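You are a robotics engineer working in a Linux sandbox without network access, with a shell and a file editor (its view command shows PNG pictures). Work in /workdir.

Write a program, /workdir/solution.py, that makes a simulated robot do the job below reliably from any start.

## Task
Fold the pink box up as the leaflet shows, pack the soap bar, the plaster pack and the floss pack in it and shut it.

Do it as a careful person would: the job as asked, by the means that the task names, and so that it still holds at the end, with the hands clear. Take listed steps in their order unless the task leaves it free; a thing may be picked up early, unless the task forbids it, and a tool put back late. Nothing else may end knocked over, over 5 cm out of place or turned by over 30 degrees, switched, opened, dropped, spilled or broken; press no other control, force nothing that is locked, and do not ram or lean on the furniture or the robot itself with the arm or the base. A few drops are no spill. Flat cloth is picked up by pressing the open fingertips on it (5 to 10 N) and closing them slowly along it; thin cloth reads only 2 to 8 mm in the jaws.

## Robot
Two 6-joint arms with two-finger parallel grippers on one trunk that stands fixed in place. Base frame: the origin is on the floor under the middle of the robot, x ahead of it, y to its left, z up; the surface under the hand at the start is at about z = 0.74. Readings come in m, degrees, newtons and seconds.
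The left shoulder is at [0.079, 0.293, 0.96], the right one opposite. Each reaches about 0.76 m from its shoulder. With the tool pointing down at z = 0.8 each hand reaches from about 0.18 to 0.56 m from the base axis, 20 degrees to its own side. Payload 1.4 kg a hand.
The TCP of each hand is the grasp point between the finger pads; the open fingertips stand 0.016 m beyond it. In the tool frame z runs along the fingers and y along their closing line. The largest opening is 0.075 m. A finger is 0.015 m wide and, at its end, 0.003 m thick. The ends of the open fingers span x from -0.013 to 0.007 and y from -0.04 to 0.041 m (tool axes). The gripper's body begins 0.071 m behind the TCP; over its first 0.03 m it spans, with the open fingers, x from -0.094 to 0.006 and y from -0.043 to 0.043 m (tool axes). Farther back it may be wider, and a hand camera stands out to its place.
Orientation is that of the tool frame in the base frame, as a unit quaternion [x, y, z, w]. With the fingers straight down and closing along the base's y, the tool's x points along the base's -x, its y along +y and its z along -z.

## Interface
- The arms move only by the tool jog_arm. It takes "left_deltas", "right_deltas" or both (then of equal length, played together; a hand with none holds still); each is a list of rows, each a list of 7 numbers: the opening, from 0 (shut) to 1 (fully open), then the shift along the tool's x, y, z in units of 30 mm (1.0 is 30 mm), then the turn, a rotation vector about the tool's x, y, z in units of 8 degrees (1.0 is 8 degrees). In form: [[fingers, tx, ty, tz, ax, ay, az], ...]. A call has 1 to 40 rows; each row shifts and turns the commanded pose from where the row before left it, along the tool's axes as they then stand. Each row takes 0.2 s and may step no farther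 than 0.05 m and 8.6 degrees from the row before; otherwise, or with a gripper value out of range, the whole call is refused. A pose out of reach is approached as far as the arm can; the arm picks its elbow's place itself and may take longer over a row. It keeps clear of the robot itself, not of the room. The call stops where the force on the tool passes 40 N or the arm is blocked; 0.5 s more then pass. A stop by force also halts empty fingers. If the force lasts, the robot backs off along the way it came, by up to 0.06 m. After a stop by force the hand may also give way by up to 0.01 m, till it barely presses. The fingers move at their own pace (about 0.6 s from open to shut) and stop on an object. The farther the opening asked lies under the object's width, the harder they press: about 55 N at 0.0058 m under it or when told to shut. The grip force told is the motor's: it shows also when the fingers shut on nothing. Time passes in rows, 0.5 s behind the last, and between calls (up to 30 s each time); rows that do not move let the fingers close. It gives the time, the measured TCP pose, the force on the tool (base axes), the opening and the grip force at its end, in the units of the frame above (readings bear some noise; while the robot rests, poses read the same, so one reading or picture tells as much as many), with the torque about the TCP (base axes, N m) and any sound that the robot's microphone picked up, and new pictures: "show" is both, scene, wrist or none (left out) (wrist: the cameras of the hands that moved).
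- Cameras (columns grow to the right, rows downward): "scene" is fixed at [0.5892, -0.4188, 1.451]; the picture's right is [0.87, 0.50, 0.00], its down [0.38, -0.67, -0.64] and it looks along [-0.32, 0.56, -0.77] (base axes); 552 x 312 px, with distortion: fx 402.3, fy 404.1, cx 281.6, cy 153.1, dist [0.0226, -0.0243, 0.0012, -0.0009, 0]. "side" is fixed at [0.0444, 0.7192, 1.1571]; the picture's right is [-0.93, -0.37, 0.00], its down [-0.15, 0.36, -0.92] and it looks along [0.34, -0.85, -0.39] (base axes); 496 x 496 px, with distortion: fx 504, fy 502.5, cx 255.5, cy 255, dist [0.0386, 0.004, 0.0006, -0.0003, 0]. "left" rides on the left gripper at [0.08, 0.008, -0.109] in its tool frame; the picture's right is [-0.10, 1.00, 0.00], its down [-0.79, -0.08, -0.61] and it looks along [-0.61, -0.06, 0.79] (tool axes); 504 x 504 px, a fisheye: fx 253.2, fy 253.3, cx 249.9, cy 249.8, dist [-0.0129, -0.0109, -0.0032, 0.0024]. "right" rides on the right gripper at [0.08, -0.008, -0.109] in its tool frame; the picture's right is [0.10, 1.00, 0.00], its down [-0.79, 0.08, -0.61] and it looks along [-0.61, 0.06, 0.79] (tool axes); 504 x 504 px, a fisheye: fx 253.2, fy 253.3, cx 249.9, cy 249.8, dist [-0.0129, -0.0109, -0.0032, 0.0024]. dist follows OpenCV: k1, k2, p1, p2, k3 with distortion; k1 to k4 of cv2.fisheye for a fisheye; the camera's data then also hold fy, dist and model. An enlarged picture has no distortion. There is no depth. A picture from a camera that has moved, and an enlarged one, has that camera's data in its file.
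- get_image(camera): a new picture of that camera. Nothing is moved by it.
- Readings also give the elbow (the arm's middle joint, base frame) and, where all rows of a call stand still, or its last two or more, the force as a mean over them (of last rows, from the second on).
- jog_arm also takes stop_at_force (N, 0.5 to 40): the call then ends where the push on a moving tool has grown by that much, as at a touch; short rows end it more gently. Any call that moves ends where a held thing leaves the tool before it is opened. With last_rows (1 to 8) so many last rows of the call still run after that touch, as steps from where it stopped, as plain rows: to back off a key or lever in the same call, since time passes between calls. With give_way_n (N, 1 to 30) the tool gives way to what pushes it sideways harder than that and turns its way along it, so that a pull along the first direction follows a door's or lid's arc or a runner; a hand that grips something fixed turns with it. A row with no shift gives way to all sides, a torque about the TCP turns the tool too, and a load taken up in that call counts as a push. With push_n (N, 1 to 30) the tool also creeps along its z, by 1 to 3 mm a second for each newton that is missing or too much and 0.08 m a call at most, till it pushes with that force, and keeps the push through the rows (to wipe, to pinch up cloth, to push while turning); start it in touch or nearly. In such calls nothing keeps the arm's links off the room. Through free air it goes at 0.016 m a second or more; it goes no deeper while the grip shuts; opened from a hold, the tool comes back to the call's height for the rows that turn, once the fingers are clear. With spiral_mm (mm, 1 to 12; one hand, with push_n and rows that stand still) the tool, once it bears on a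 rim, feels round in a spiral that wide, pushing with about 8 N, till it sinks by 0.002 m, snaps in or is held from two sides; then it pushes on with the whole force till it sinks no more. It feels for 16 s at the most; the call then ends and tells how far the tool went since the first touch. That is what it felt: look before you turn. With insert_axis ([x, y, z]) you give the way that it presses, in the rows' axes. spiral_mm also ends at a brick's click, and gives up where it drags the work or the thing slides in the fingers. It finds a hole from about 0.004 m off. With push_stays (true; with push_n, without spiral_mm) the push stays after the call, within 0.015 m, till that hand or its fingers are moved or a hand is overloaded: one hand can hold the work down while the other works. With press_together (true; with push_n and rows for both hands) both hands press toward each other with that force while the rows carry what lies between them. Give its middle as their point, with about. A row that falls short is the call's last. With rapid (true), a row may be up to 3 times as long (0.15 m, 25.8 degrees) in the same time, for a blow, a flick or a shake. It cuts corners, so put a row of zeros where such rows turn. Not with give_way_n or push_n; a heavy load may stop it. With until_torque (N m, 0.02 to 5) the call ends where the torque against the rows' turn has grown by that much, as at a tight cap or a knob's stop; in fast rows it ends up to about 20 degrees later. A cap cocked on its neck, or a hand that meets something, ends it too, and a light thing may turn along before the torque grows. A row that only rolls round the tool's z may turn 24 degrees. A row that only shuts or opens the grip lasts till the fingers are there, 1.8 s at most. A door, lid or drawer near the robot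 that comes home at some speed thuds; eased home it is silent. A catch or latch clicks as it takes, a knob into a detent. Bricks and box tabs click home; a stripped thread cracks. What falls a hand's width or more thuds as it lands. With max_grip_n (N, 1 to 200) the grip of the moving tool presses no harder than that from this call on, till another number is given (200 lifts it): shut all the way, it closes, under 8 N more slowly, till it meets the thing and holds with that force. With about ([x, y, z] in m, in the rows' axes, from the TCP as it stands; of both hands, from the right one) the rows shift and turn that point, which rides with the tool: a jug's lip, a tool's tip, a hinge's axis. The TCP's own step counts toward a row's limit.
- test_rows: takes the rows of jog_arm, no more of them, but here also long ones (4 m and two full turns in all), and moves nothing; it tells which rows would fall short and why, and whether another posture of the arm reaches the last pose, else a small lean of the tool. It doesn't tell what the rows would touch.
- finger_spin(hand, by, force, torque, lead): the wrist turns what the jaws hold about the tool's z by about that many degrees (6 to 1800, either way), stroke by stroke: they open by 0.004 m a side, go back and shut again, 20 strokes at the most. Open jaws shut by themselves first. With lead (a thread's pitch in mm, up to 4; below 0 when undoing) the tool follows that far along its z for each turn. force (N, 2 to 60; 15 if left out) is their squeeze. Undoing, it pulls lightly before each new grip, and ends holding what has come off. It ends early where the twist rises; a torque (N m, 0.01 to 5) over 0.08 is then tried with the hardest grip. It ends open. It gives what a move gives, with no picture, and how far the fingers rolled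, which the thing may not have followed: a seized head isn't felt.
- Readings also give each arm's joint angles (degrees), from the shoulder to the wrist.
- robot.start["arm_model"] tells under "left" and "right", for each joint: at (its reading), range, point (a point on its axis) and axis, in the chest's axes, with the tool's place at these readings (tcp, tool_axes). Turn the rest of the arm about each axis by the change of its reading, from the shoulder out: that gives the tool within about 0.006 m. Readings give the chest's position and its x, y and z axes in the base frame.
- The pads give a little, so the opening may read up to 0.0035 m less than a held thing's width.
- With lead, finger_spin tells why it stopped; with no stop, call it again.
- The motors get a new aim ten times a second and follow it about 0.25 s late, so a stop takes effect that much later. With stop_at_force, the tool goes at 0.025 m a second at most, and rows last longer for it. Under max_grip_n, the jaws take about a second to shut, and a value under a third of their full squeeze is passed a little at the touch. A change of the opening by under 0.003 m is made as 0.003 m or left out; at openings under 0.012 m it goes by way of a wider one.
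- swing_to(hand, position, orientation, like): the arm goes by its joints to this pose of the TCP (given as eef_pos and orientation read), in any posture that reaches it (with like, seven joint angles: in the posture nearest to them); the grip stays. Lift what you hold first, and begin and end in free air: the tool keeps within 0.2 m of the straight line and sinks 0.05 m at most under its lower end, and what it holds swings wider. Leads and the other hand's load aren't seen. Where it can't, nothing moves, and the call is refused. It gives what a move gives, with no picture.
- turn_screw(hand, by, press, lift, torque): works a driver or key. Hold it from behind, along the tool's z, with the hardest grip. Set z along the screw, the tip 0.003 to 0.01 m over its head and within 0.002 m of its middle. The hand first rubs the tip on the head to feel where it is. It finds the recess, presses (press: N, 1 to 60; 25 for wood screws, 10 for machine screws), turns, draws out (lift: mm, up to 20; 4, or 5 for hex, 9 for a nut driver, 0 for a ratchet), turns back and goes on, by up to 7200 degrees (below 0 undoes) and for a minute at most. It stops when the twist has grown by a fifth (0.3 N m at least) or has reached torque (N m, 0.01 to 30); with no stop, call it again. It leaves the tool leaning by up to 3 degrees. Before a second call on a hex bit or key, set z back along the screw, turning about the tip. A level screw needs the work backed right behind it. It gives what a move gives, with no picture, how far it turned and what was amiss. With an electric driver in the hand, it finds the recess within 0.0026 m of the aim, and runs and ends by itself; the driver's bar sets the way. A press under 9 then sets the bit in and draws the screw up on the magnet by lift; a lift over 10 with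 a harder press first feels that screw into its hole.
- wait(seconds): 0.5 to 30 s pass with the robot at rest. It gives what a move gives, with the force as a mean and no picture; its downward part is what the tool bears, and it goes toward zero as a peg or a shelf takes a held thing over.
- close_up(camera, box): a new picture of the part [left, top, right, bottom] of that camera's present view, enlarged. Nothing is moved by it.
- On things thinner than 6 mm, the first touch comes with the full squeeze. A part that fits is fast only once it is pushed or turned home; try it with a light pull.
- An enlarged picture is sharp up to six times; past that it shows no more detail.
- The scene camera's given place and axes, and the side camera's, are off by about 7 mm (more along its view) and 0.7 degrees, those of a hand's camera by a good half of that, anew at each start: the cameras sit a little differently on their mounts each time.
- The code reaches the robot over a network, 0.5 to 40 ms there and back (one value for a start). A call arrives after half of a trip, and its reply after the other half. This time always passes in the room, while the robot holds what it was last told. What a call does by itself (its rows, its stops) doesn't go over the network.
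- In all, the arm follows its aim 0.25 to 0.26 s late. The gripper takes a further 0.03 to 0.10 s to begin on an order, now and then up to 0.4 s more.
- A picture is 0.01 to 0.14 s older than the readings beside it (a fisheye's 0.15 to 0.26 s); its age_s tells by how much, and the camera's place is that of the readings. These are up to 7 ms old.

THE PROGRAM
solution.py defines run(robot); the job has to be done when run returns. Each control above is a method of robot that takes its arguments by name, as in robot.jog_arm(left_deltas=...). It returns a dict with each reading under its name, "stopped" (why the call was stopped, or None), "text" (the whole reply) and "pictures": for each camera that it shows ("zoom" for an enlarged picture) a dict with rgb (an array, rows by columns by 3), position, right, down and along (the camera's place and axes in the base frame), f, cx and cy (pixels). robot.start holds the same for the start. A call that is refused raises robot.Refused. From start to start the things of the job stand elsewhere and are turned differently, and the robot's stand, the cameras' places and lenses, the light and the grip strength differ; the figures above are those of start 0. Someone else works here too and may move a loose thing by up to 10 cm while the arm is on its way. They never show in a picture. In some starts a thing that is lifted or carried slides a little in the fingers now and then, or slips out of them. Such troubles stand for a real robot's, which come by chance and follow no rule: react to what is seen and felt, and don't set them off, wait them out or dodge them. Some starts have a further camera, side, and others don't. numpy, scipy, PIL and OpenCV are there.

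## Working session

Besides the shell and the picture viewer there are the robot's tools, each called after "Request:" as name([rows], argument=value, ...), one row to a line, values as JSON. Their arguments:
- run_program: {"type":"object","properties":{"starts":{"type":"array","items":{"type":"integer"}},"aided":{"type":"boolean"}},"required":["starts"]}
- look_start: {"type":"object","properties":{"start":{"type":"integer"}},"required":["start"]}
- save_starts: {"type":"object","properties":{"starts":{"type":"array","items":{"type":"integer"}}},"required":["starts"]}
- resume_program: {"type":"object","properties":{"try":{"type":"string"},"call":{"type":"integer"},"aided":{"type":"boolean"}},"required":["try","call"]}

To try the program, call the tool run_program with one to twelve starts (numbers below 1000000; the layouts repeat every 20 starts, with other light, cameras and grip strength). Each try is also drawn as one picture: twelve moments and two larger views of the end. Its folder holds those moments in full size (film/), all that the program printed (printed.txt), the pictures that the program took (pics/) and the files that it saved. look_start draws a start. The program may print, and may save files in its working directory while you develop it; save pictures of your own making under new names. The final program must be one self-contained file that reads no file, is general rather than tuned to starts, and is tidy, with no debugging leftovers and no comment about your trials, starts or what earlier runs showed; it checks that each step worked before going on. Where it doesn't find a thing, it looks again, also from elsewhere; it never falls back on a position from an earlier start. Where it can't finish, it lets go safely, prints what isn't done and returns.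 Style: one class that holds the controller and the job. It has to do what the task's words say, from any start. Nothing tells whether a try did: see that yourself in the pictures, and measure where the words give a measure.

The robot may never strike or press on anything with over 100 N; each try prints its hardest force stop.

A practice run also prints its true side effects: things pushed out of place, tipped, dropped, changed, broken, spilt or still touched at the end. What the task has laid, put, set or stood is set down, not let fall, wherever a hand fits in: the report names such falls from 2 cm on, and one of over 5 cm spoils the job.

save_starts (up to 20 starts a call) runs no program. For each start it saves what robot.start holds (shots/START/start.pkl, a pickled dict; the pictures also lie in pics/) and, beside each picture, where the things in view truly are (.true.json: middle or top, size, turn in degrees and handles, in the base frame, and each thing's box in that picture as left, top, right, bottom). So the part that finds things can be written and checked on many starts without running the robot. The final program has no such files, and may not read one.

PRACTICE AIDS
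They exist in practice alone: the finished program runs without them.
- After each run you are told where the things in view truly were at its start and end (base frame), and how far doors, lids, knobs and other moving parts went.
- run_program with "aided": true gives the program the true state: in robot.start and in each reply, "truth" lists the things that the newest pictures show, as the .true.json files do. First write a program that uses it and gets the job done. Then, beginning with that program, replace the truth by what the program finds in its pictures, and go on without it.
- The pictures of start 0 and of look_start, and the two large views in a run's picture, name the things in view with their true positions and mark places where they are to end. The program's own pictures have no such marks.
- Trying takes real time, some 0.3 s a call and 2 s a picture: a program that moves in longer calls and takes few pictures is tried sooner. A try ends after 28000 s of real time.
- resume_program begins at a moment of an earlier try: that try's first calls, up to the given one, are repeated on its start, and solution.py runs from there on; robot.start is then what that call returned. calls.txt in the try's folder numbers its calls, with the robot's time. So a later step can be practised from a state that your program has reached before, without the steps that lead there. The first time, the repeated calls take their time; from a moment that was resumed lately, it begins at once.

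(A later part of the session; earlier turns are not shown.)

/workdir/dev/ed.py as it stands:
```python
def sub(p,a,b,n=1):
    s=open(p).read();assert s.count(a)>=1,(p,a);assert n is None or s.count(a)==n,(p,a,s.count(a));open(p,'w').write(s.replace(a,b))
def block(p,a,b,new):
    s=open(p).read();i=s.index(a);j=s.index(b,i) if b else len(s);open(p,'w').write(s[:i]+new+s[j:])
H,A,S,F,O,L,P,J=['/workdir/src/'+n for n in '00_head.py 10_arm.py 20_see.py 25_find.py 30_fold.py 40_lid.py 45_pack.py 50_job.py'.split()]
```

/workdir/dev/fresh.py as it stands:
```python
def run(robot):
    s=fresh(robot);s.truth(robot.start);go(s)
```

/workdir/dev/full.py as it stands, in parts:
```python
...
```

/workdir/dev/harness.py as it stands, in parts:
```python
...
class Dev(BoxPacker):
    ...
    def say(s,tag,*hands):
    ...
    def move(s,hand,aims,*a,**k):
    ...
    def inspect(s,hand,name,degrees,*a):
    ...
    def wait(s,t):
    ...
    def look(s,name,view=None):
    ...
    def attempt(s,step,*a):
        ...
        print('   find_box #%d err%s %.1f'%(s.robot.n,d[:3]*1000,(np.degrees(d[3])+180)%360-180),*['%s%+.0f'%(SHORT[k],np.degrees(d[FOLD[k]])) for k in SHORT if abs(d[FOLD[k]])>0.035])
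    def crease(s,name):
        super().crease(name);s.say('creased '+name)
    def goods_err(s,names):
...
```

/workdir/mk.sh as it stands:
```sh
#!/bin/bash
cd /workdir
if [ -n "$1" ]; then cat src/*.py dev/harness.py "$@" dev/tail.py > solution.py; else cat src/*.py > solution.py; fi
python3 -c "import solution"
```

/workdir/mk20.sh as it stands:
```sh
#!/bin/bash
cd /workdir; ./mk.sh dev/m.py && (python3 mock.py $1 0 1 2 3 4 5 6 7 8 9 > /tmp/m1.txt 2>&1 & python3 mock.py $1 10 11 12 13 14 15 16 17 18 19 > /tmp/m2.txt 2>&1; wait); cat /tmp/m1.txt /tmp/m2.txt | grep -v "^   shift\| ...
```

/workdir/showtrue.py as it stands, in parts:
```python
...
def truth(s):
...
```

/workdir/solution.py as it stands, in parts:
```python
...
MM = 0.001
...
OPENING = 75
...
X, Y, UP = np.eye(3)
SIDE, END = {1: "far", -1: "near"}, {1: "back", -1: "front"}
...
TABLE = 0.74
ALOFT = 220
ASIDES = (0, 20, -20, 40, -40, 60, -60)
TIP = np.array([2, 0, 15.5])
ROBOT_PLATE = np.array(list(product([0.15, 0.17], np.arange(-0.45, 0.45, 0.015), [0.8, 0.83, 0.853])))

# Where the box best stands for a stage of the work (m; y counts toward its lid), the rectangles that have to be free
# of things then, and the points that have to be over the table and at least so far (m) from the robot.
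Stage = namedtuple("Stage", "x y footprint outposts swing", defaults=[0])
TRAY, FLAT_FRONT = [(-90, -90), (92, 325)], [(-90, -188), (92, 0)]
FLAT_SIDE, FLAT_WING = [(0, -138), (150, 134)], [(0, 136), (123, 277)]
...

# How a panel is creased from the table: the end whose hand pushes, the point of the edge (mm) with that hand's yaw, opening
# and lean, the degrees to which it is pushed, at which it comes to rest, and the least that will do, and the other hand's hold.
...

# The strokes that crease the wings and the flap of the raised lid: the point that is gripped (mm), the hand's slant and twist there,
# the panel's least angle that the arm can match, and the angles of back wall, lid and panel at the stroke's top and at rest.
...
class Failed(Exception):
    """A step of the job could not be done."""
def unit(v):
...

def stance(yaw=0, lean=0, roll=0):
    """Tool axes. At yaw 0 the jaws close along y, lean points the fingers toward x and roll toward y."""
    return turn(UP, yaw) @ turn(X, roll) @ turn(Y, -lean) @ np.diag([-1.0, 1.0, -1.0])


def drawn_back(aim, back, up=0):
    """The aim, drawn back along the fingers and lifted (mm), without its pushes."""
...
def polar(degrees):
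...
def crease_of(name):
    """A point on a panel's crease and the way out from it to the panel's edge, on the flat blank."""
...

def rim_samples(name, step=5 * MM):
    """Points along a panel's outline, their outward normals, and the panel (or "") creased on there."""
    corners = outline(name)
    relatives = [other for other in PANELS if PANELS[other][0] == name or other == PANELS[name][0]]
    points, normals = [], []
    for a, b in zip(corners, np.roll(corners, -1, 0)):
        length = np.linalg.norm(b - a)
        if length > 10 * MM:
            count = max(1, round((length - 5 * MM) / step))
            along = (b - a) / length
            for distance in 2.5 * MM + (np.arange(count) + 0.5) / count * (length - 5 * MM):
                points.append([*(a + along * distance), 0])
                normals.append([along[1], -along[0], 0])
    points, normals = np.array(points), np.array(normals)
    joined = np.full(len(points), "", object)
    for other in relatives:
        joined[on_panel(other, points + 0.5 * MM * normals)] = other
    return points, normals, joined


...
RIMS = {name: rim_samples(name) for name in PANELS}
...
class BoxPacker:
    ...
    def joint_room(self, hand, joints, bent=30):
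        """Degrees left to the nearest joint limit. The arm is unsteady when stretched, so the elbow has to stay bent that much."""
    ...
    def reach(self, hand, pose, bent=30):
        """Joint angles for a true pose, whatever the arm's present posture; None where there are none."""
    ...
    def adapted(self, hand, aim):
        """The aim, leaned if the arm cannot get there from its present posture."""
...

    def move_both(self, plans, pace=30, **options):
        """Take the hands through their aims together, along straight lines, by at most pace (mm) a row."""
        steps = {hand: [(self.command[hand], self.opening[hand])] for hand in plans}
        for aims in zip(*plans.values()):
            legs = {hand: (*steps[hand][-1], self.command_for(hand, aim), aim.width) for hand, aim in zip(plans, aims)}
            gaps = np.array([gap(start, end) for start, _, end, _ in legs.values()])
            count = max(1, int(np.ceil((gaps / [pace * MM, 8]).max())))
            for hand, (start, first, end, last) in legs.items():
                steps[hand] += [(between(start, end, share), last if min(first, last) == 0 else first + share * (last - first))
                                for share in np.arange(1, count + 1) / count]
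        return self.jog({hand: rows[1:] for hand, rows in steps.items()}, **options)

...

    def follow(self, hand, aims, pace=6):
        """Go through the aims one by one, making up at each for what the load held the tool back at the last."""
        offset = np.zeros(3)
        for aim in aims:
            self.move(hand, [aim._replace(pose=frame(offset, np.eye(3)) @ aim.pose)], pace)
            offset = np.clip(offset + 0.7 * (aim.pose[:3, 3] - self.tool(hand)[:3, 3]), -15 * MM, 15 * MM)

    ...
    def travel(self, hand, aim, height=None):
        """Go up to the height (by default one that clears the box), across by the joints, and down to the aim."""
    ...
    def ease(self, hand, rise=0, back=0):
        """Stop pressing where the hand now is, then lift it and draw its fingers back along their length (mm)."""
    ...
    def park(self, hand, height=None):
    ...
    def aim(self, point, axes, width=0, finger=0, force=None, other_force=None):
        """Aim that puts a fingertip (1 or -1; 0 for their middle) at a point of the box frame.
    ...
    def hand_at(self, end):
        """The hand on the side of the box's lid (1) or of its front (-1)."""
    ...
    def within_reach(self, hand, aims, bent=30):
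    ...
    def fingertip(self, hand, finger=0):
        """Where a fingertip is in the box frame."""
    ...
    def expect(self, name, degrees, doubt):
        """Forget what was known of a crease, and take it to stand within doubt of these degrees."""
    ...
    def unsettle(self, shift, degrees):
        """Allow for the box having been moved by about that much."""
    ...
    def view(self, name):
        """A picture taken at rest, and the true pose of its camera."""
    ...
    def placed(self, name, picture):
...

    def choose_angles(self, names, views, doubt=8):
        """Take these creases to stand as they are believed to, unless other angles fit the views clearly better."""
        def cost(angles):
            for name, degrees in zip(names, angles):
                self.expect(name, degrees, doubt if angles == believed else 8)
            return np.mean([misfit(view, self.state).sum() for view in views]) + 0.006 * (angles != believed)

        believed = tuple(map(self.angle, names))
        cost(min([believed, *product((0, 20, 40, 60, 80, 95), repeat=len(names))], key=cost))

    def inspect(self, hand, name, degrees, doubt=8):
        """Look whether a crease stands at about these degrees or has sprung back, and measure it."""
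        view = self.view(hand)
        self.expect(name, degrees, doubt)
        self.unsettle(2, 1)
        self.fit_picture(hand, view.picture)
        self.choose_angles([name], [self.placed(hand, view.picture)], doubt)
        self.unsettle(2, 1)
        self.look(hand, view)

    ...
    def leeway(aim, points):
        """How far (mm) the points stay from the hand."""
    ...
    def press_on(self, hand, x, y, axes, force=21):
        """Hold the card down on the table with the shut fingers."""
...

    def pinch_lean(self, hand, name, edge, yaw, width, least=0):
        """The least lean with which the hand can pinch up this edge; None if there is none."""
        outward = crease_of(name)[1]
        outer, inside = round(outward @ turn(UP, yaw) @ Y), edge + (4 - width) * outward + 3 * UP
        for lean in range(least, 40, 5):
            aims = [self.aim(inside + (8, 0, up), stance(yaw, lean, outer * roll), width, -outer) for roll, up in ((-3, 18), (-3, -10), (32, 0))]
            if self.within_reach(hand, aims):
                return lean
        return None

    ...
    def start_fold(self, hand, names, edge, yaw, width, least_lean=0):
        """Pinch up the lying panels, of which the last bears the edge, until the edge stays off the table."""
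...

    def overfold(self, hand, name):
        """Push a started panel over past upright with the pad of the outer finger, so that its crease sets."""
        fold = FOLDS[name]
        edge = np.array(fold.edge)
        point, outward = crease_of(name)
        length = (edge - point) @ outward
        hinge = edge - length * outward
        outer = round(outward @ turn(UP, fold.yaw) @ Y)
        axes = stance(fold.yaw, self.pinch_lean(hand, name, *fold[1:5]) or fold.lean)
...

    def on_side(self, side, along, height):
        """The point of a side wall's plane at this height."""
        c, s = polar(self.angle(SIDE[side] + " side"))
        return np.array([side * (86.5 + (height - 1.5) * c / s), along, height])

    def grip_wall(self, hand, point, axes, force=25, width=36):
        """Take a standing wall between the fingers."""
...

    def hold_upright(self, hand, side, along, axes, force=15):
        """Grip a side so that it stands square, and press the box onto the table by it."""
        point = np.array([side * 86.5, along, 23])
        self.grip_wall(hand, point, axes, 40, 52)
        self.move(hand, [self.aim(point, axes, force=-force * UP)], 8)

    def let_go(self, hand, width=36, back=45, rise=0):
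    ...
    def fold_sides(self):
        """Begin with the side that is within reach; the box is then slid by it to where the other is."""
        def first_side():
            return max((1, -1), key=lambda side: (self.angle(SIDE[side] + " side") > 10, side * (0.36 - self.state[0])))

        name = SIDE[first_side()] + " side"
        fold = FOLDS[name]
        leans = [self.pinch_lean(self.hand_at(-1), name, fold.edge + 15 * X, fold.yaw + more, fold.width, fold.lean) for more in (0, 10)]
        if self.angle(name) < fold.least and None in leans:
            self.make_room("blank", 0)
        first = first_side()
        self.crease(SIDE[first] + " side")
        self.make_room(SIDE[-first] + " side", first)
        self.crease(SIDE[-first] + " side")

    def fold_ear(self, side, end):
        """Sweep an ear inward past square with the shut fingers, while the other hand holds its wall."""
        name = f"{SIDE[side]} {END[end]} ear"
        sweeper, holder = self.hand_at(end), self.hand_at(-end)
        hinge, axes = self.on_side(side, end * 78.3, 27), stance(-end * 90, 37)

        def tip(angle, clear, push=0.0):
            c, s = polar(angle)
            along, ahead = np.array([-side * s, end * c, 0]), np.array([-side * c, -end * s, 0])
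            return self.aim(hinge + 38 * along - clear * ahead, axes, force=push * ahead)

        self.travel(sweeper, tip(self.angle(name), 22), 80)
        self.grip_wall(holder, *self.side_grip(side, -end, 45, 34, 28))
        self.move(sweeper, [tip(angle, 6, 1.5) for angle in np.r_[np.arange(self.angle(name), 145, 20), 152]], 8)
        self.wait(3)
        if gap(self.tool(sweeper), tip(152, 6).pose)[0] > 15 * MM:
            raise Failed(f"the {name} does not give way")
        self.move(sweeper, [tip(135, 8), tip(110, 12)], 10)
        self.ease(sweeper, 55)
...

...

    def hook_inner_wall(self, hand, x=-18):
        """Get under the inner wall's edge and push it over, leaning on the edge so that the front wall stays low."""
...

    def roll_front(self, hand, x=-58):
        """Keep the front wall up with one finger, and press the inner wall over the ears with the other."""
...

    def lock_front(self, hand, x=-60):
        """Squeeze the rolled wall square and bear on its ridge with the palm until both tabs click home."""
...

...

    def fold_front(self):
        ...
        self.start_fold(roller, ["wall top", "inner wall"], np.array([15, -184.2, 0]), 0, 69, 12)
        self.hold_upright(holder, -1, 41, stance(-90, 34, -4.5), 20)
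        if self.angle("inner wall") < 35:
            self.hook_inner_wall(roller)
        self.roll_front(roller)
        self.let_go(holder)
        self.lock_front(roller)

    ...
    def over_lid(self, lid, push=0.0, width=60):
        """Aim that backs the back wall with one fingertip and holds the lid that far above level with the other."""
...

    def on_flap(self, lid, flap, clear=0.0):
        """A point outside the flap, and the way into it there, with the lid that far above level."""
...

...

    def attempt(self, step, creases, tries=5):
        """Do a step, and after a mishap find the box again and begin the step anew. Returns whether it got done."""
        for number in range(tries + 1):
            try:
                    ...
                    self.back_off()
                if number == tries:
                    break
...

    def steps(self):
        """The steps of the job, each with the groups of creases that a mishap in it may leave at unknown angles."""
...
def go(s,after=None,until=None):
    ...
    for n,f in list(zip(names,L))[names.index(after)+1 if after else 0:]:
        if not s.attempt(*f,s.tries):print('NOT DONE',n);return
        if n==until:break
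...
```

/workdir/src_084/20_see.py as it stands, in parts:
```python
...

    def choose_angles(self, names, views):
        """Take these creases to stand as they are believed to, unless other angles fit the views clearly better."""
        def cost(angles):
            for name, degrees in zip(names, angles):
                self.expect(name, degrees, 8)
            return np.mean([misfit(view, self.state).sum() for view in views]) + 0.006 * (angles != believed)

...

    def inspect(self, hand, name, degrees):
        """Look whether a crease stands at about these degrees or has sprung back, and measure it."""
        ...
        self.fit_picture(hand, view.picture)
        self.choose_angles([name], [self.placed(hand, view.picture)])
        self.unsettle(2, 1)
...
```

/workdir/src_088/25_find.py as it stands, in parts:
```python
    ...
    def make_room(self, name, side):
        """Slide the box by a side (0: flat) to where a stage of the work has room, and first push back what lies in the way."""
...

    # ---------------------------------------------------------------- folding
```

```bash
cd /workdir && python3 - <<'EOF'
exec(open('dev/ed.py').read())
block(H,'# How a panel is creased from the table','# The strokes that crease','''# The point of the far side's edge that is pinched up (mm), and the degrees to which a side is pushed, at which it
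# comes to rest, and the least that will do.
SIDE_EDGE = np.array([135.4, -55, 0])
SIDE_TOP, SIDE_REST, SIDE_LEAST = 143, 78, 74

''')
block(H,'# Where the box best stands','Stage = namedtuple','''# Where the box best stands for a stage of the work (m; y counts toward its lid), the rectangles that have to be free
# of things then, the points that have to be over the table and at least so far (m) from the robot, and by how much
# the lid is to be turned toward the robot where the box stands farther out (radians a metre).
''')
block(O,'    def overfold(','    def on_side(','''    def overfold(self, hand, side):
        """Push a started side over past upright with the pad of the outer finger, so that its crease sets."""
        name, edge, outward = SIDE[side] + " side", SIDE_EDGE * (side, 1, 1), side * X
        length = (edge - crease_of(name)[0]) @ outward
        hinge = edge - length * outward
        axes = stance(90, self.pinch_lean(hand, name, edge, 90, 70, 28) or 28)

        def place(angle):
            c, s = polar(angle)
            if angle <= 90:
                return hinge + (1.5 + length * c) * outward + max(length * s - 9, 3) * UP
            return hinge + ((length - 9) * c + 1.5 * s) * outward + (1.5 + (length - 9) * s - 1.5 * c) * UP

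        def pad(angle, clear=0.0, push=0.0):
            c, s = polar(angle)
            preload = np.clip((70 - angle) / 30, 0, 1)
            force = push * (c * UP - s * outward - preload * (c * outward + s * UP))
            return self.aim(place(angle) + clear * outward, axes, length + 14, -side, force)

        self.travel(hand, pad(self.angle(name), 9))
        self.look(hand)
        self.move(hand, [pad(angle, 0, 4) for angle in np.linspace(self.angle(name), 70, 4)], 6)
        push = 4.0
        for angle in np.r_[np.arange(80, SIDE_TOP, 10), SIDE_TOP, SIDE_TOP]:
            self.move(hand, [pad(angle, 0, push)], 8)
            c, s = polar(angle)
            lag = (place(angle) - self.fingertip(hand, -side)) @ (c * UP - s * outward)
            push = np.clip(push + 0.12 * lag, 2, 12)
        self.wait(4)
        self.move(hand, [pad(angle) for angle in np.linspace(SIDE_TOP, SIDE_REST, 4)] + [pad(SIDE_REST, 16)], 8)
        self.expect(name, SIDE_REST, 6)

    def fold_side(self, side):
        """Fold a side up from the table, while the other hand holds the base down."""
        name, pusher, holder = SIDE[side] + " side", self.hand_at(-1), self.hand_at(1)
        for allowance in (20, 8):
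            if self.angle(name) < SIDE_LEAST:
                self.park(holder)
                self.start_fold(pusher, [name], SIDE_EDGE * (side, 1, 1), 90, 70)
                self.press_on(holder, 15 * side, 52, stance(-90, 33))
                self.overfold(pusher, side)
                self.ease(holder, 0, 50)
                self.inspect(pusher, name, SIDE_REST)
                self.park(holder)
            if self.angle(name) < SIDE_LEAST - allowance:
                raise Failed(f"the {name} does not stay up")

''')
block(O,'        name = SIDE[first_side()] + " side"','    def fold_ear(self','''        name, edge = SIDE[first_side()] + " side", SIDE_EDGE * (first_side(), 1, 1)
        leans = [self.pinch_lean(self.hand_at(-1), name, edge + 15 * X, yaw, 70, 28) for yaw in (90, 100)]
        if self.angle(name) < SIDE_LEAST and None in leans:
            self.make_room("blank", 0)
        first = first_side()
        self.fold_side(first)
        self.make_room(SIDE[-first] + " side", first)
        self.fold_side(-first)

''')
sub(F,'''
    # ---------------------------------------------------------------- folding
''','')
s=open(L).read()
open(L,'w').write('\n    # ---------------------------------------------------------------- the lid\n'+s)
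sub('dev/harness.py','''    def crease(s,name):
        super().crease(name);s.say('creased '+name)''','''    def fold_side(s,side):
        super().fold_side(side);s.say('creased %d'%side)''')
EOF
python3 -c "
import numpy as np
from scipy.spatial.transform import Rotation as R
print(np.array([1,0,0])@R.from_euler('z',90,degrees=True).as_matrix()@np.array([0,1,0]))"
./mk.sh; tail -c 300 src/25_find.py; awk 'length>140{print FNR": "$0}' solution.py
cat > dev/unused.py <<'EOF'
import ast,re,collections
src=open('solution.py').read();t=ast.parse(src)
words=collections.Counter(re.findall(r'\w+',src))
for n in ast.walk(t):
    if isinstance(n,(ast.FunctionDef,ast.ClassDef)) and words[n.name]<2:print('unused def',n.name)
    if isinstance(n,ast.FunctionDef):
        used={x.id for x in ast.walk(n) if isinstance(x,ast.Name) and isinstance(x.ctx,ast.Load)}
        for a in n.args.args:
            if a.arg not in used and a.arg!='self':print('unused arg',n.name,a.arg)
        for x in ast.walk(n):
            if isinstance(x,ast.Name) and isinstance(x.ctx,ast.Store) and x.id not in used and x.id!='_':print('unused var',n.name,x.id)
for n in t.body:
    if isinstance(n,ast.Assign):
        for x in ast.walk(n):
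            if isinstance(x,ast.Name) and isinstance(x.ctx,ast.Store) and words[x.id]<2:print('unused const',x.id)
    if isinstance(n,(ast.Import,ast.ImportFrom)):
        for a in n.names:
            if words[a.asname or a.name]<2:print('unused import',a.name)
# defaults never overridden
calls=collections.defaultdict(list)
for n in ast.walk(t):
    if isinstance(n,ast.Call):calls[getattr(n.func,'attr',getattr(n.func,'id',None))].append(n)
for n in ast.walk(t):
    if isinstance(n,ast.FunctionDef) and n.args.defaults:
        args=[a.arg for a in n.args.args if a.arg!='self'];k=len(args)-len(n.args.defaults)
        cs=calls[n.name]
        if any(isinstance(a,ast.Starred) for c in cs for a in c.args):continue
        for i,a in enumerate(args[k:],k):
            given=[len(c.args)>i or any(w.arg==a for w in c.keywords) for c in cs]
            if not any(given):print('never given',n.name,a)
            if all(given):print('always given',n.name,a)
EOF
python3 dev/unused.py
```

```text
-1.0


    def keep_site(self):
        """Slide the box back if it has been moved off the place where it is packed and shut."""
        miss = self.state[[0, 1, 3]] - self.site
        if np.linalg.norm(miss[:2]) > 35 * MM or abs(wrapped(miss[2])) > np.radians(4.5):
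            self.make_room("lid", 1)
1183:         sites = product(stage.x + np.arange(-0.05, 0.061, 0.005), stage.y + np.arange(-0.03, 0.031, 0.015), np.radians(np.arange(0, 15) if stage.swing else np.arange(-8, 11, 2)))
1234:             aims = [self.aim(inside + (8, 0, up), stance(yaw, lean, outer * roll), width, -outer) for roll, up in ((-3, 18), (-3, -10), (32, 0))]
1381:             return min(20, self.leeway(self.aim(point, axes, 36), lid), *(self.joint_room(hand, self.reach(hand, aim.pose)) for aim in path))
1466:         rows = [[np.interp(place, range(len(path)), column) for column in np.transpose(path)] for place in np.arange(0, len(path) - 0.9, 0.5)]
1663:         self.follow(closer, [self.over_lid(lid, 1, width) for lid, width in ((64, 40), (60, 60), (52, 60), (45, 60), (38, 60), (31, 60), (24, 60))])
1676:             self.move_both({tucker: [self.aim(point + offset, tuck, force=push * unit(inward + Y))], closer: [self.over_lid(lid, 0.4 * push)]}, 5)
1809:                 if min(self.leeway(aim, obstacles) for aim in passed) > (8 if len(way) == 2 else 0) and self.within_reach(hand, passed[2::3]):
1827:         self.move(hand, [self.adapted(hand, aim) for aim in (drawn_back(here, 0, 3), drawn_back(here, 0, 75), drawn_back(here, 0, 90)._replace(width=OPENING))], 15)
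unused var match score
unused var match score
unused def run
unused def __init__
always given stance yaw
always given stance lean
never given rim_samples step
always given move_both pace
never given follow pace
never given inspect doubt
always given pinch_lean least
always given hold_upright force
never given hook_inner_wall x
never given roll_front x
never given lock_front x
always given on_flap clear
never given attempt tries
```

```bash
cd /workdir && python3 - <<'EOF'
exec(open('dev/ed.py').read())
sub(F,'''        sites = product(stage.x + np.arange(-0.05, 0.061, 0.005), stage.y + np.arange(-0.03, 0.031, 0.015), np.radians(np.arange(0, 15) if stage.swing else np.arange(-8, 11, 2)))
''','''        yaws = np.radians(np.arange(0, 15) if stage.swing else np.arange(-8, 11, 2))
        sites = product(stage.x + np.arange(-0.05, 0.061, 0.005), stage.y + np.arange(-0.03, 0.031, 0.015), yaws)
''')
sub(O,'''            aims = [self.aim(inside + (8, 0, up), stance(yaw, lean, outer * roll), width, -outer) for roll, up in ((-3, 18), (-3, -10), (32, 0))]
''','''            aims = [self.aim(inside + (8, 0, up), stance(yaw, lean, outer * roll), width, -outer)
                    for roll, up in ((-3, 18), (-3, -10), (32, 0))]
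''')
sub(O,'''            return min(20, self.leeway(self.aim(point, axes, 36), lid), *(self.joint_room(hand, self.reach(hand, aim.pose)) for aim in path))
''','''            rooms = [self.joint_room(hand, self.reach(hand, aim.pose)) for aim in path]
            return min(20, self.leeway(self.aim(point, axes, 36), lid), *rooms)
''')
sub(O,'''        rows = [[np.interp(place, range(len(path)), column) for column in np.transpose(path)] for place in np.arange(0, len(path) - 0.9, 0.5)]
''','''        places = np.arange(0, len(path) - 0.9, 0.5)
        rows = np.transpose([np.interp(places, range(len(path)), column) for column in np.transpose(path)])
''')
sub(L,'''        self.follow(closer, [self.over_lid(lid, 1, width) for lid, width in ((64, 40), (60, 60), (52, 60), (45, 60), (38, 60), (31, 60), (24, 60))])
''','''        self.follow(closer, [self.over_lid(64, 1, 40)] + [self.over_lid(lid, 1) for lid in (60, 52, 45, 38, 31, 24)])
''')
sub(L,'''            self.move_both({tucker: [self.aim(point + offset, tuck, force=push * unit(inward + Y))], closer: [self.over_lid(lid, 0.4 * push)]}, 5)
''','''            tucking = self.aim(point + offset, tuck, force=push * unit(inward + Y))
            self.move_both({tucker: [tucking], closer: [self.over_lid(lid, 0.4 * push)]}, 5)
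''')
sub(P,'''                if min(self.leeway(aim, obstacles) for aim in passed) > (8 if len(way) == 2 else 0) and self.within_reach(hand, passed[2::3]):
''','''                room = min(self.leeway(aim, obstacles) for aim in passed)
                if room > (8 if len(way) == 2 else 0) and self.within_reach(hand, passed[2::3]):
''')
sub(P,'''        self.move(hand, [self.adapted(hand, aim) for aim in (drawn_back(here, 0, 3), drawn_back(here, 0, 75), drawn_back(here, 0, 90)._replace(width=OPENING))], 15)
''','''        way_up = drawn_back(here, 0, 3), drawn_back(here, 0, 75), drawn_back(here, 0, 90)._replace(width=OPENING)
        self.move(hand, [self.adapted(hand, aim) for aim in way_up], 15)
''')
sub(H,'def rim_samples(name, step=5 * MM):','def rim_samples(name):')
sub(H,'round((length - 5 * MM) / step))','round(length / (5 * MM) - 1))')
sub(H,'def stance(yaw=0, lean=0, roll=0):','def stance(yaw, lean, roll=0):')
sub(A,'def move_both(self, plans, pace=30, **options):','def move_both(self, plans, pace, **options):')
sub(A,'def follow(self, hand, aims, pace=6):','def follow(self, hand, aims):')
sub(A,'@ aim.pose)], pace)','@ aim.pose)], 6)')
sub(S,'def inspect(self, hand, name, degrees, doubt=8):','def inspect(self, hand, name, degrees):')
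sub(S,'        self.expect(name, degrees, doubt)\n        self.unsettle(2, 1)','        self.expect(name, degrees, 8)\n        self.unsettle(2, 1)')
sub(S,'[self.placed(hand, view.picture)], doubt)','[self.placed(hand, view.picture)])')
sub(S,'def choose_angles(self, names, views, doubt=8):','def choose_angles(self, names, views):')
sub(S,'self.expect(name, degrees, doubt if angles == believed else 8)','self.expect(name, degrees, 8)')
sub(O,'def pinch_lean(self, hand, name, edge, yaw, width, least=0):','def pinch_lean(self, hand, name, edge, yaw, width, least):')
sub(O,'''    def hold_upright(self, hand, side, along, axes, force=15):
        """Grip a side so that it stands square, and press the box onto the table by it."""
        point = np.array([side * 86.5, along, 23])
        self.grip_wall(hand, point, axes, 40, 52)
        self.move(hand, [self.aim(point, axes, force=-force * UP)], 8)
''','''    def hold_upright(self, hand):
        """Grip the near side so that it stands square, and press the box onto the table by it."""
        point, axes = np.array([-86.5, 41, 23]), stance(-90, 34, -4.5)
        self.grip_wall(hand, point, axes, 40, 52)
        self.move(hand, [self.aim(point, axes, force=-20 * UP)], 8)
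''')
sub(O,'self.hold_upright(holder, -1, 41, stance(-90, 34, -4.5), 20)','self.hold_upright(holder)')
sub(O,'def hook_inner_wall(self, hand, x=-18):','def hook_inner_wall(self, hand, x):')
sub(O,'def roll_front(self, hand, x=-58):','def roll_front(self, hand, x):')
sub(O,'def lock_front(self, hand, x=-60):','def lock_front(self, hand, x):')
sub(O,'self.hook_inner_wall(roller)','self.hook_inner_wall(roller, -18)')
sub(O,'self.roll_front(roller)','self.roll_front(roller, -58)')
sub(O,'self.lock_front(roller)','self.lock_front(roller, -60)')
sub(L,'def on_flap(self, lid, flap, clear=0.0):','def on_flap(self, lid, flap, clear):')
sub(J,'def attempt(self, step, creases, tries=5):','def attempt(self, step, creases):')
sub(J,'range(tries + 1)','range(TRIES + 1)')
sub(J,'number == tries','number == TRIES')
sub(H,'ALOFT = 220\n','ALOFT = 220\nTRIES = 5\n')
sub('dev/harness.py','if not s.attempt(*f,s.tries):',"globals()['TRIES']=s.tries\n        if not s.attempt(*f):")
sub('dev/harness.py','tries=4','tries=5')
EOF
grep -n "\*\*options\|options" src/*.py | cut -c1-150; ./mk.sh; python3 dev/unused.py; awk 'length>135' solution.py | wc -l; python3 - <<'EOF'
import numpy as np,importlib.util,sys
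def load(n,d):
    import glob,types
    m=types.ModuleType(n);exec(''.join(open(f).read() for f in sorted(glob.glob(d+'/*.py'))),m.__dict__);return m
a,b=load('a','/workdir/src_088'),load('b','/workdir/src')
print(all(np.allclose(a.RIMS[k][0],b.RIMS[k][0]) if a.RIMS[k][0].shape==b.RIMS[k][0].shape else print(k) for k in a.RIMS))
EOF
./mk20.sh - 2>&1 | tail -22 | cut -c1-200
```

```text
src/10_arm.py:153:    def jog(self, steps, **options):
src/10_arm.py:163:            reply = self.robot.jog_arm(**{hand + "_deltas": rows[hand] for hand in steps}, **options)
src/10_arm.py:197:    def move_both(self, plans, pace, **options):
src/10_arm.py:207:        return self.jog({hand: rows[1:] for hand, rows in steps.items()}, **options)
src/10_arm.py:209:    def move(self, hand, aims, pace=30, **options):
src/10_arm.py:210:        return self.move_both({hand: aims}, pace, **options)
unused var match score
unused var match score
unused def run
unused def __init__
8
True

0 D so(506 173 87) S 1(355 -30 4) S 1(340 -35 3){'hh': (208, 'calibrate'), 'wh': (229, 'calibrate'), 'fh': (283, 'calibrate'), 'uh': (235, 'calibrate')} mock time 572
1 D fl(504 -157 -81) S 1(355 45 176) S 1(340 65 176){'hh': (148, 'go_over'), 'wh': (178, 'put_in'), 'fh': (211, 'put_in'), 'uh': (205, 'put_in')} mock time 587
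2 D fl(505 -121 -79) S 1(365 -30 0) S 1(345 -50 4){'hh': (190, 'calibrate'), 'wh': (200, 'calibrate'), 'fh': (219, 'calibrate'), 'uh': (140, 'calibrate')} mock time 583
3 D pl(494 -45 -83) D fl(495 -157 -116) S 1(350 -30 2) S 1(340 -50 3){'hh': (192, 'calibrate'), 'wh': (203, 'calibrate'), 'fh': (260, 'calibrate'), 'uh': (214, 'calibrate')} mock time 584
4 D [ (440 -30 0) S -1(375 -30 0) S 1(395 -30 0) S 1(410 -50 13) D pl(541 60 -70) D fl(571 -140 -108) D so(577 144 -66){'hh': (126, 'put_in'), 'wh': (183, 'put_in'), 'fh': (210, 'put_in'), 'uh': (227,
5 S 1(365 -30 0) S 1(360 -50 6){'hh': (140, 'park'), 'wh': (175, 'put_in'), 'fh': (207, 'park'), 'uh': (213, 'put_in')} mock time 562
6 D fl(499 -120 -66) S 1(355 -45 6) S 1(340 -50 2){'hh': (150, 'park'), 'wh': (179, 'put_in'), 'fh': (212, 'put_in'), 'uh': (216, 'calibrate')} mock time 578
7 D fl(491 -178 -124) S 1(350 0 4) S 1(340 -30 2){'hh': (165, 'park'), 'wh': (199, 'put_in'), 'fh': (232, 'put_in'), 'uh': (239, 'put_in')} mock time 572
8 D fl(576 -118 55) S -1(365 -30 0) S 1(360 -50 6) D pl(544 36 -73) D so(555 198 -83){'hh': (140, 'park'), 'wh': (174, 'put_in'), 'fh': (206, 'park'), 'uh': (212, 'put_in')} mock time 599
9 S -1(365 -30 0) S 1(360 -50 6) D fl(547 -34 -113) D pl(551 64 -76) D so(572 194 -78){'hh': (140, 'park'), 'wh': (175, 'put_in'), 'fh': (207, 'park'), 'uh': (213, 'put_in')} mock time 599
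10 D [ (355 -30 2) S 1(360 -50 6) D pl(531 -100 -90) D so(504 44 -102){'hh': (165, 'calibrate'), 'wh': (194, 'calibrate'), 'fh': (241, 'calibrate'), 'uh': (262, 'calibrate')} mock time 584
11 D [ (440 -30 0) S -1(375 -30 0) S 1(395 -30 0) S 1(410 -50 13) D pl(586 -80 -130) D so(590 125 -55){'hh': (191, 'put_in'), 'wh': (249, 'put_in'), 'fh': (268, 'park'), 'uh': (285, 'park')} mock time
12 S 1(355 -30 4) D pl(503 58 -95) S 1(340 -50 2){'hh': (150, 'park'), 'wh': (179, 'put_in'), 'fh': (212, 'put_in'), 'uh': (221, 'put_in')} mock time 568
13 D [ (440 -30 0) S -1(375 -30 0) S 1(395 -30 0) S 1(410 -50 13) D fl(588 -139 -119) D so(545 18 -141)MOCK: limit w left [544.4 36.2 833.8] [ 25.5 70.6 27. 70.1 67. -60.7] D pl(629 164 2){'hh': (124,
14 S 1(355 -30 0) S 1(340 -65 4){'hh': (183, 'calibrate'), 'wh': (208, 'calibrate'), 'fh': (262, 'park'), 'uh': (180, 'calibrate')} mock time 564
15 S -1(375 -30 0) S 1(395 -30 0) S 1(410 -50 13) D pl(580 -111 -117) D so(559 71 -72) D fl(547 -261 -77){'hh': (184, 'calibrate'), 'wh': (222, 'calibrate'), 'fh': (251, 'calibrate'), 'uh': (283, 'cal
16 D fl(501 -211 -110) D [ (355 -30 2) S 1(360 -50 6) D pl(526 -90 -88) D so(507 71 -108){'hh': (196, 'drag_blank'), 'wh': (225, 'drag_blank'), 'fh': (266, 'drag_blank'), 'uh': (269, 'park')} mock tim
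17 D fl(491 -231 -68) S 1(365 -15 4) S 1(350 -50 5){'hh': (206, 'park'), 'wh': (241, 'calibrate'), 'fh': (271, 'park'), 'uh': (255, 'calibrate')} mock time 571
18 S 1(365 -30 0) S 1(360 -50 6) D pl(526 4 -79){'hh': (139, 'park'), 'wh': (173, 'put_in'), 'fh': (206, 'park'), 'uh': (212, 'put_in')} mock time 574
19 S 1(355 -45 6){'hh': (145, 'park'), 'wh': (178, 'put_in'), 'fh': (211, 'park'), 'uh': (215, 'put_in')} mock time 550Traceback (most recent call last):
  File "<stdin>", line 68, in <module>
  File "<string>", line 2, in sub
AssertionError: ('dev/harness.py', 'if not s.attempt(*f,s.tries):')
```

```bash
cd /workdir && grep -n "tries" dev/harness.py dev/full.py dev/fresh.py mock.py mk20.sh | cut -c1-160; grep -n "move(.*[a-z_]=[0-9T].*)$" src/*.py | grep -v "force=\|width=" | head
```

```text
dev/harness.py:9:    misses=[];tries=4;verbose=1;cheat=False;finger=0;clicks=0;adrift=set()
dev/full.py:4:        if not s.attempt(*f,s.tries):print('NOT DONE',n);return
```

```bash
cd /workdir && python3 - <<'EOF'
exec(open('dev/ed.py').read())
sub('dev/full.py','if not s.attempt(*f,s.tries):',"globals()['TRIES']=s.tries\n        if not s.attempt(*f):")
sub('dev/harness.py','tries=4','tries=5')
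sub(A,'def move_both(self, plans, pace, **options):','def move_both(self, plans, pace):')
sub(A,'for hand, rows in steps.items()}, **options)','for hand, rows in steps.items()})')
sub(A,'def move(self, hand, aims, pace=30, **options):','def move(self, hand, aims, pace=30):')
sub(A,'self.move_both({hand: aims}, pace, **options)','self.move_both({hand: aims}, pace)')
EOF
./mk.sh; awk 'length>135{print FNR": "$0}' solution.py; cp -r src src_089; ./mk.sh dev/full.py dev/fresh.py
```

```text
106: HOOK = [(-165, 28, 0, 40, 0, 0.7, 0.7), (-156, 49, 0, 20, 0, 1.5, 0.5), (-137, 66, 0, -5, 0, 2.5, -0.5), (-119, 68, 0, -28, 0, 3.5, -2),
399:     return np.array([(card & (cv2.dilate(inside, slack) == 0)).sum(), (pale & (cv2.erode(inside, slack) > 0)).sum()]) / max(inside.sum(), 1)
968:             scores = match(name, views, lambda yaw: block_faces(name, (*middle[:2], yaw), self.state[2]), middle, yaws, span, 0.07, step)
1083:         blocks = [(-18, 7, half + 5, -1, 16), (-33, 7, half + 8, -18, -1), (-48, 7, half + 14, -30, -18), (-62, 7, half + 19, -42, -30),
1084:                   (-94, 7, max(half + 24, 43), -86, -42), (-75, -13, 31, -190, -86), (-90, 5, 55, -250, -190), (-15, 110, 27, -141, -97)]
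1552:         """Aim, clear of the robot, that sets the upper fingertip behind the lid at an angle and a radius about the back wall's crease."""
1741:                 aims = [self.over_good(place + out * margin * MM, place[2] + turned + np.radians(skewed), lean, height, self.agape(name))
1809:                  self.over_good(place[:2] - max(self.in_box(name)[1] - level, 0) * MM * box[:2, 1], yaw + share * twist, lean, height, 0)]
```

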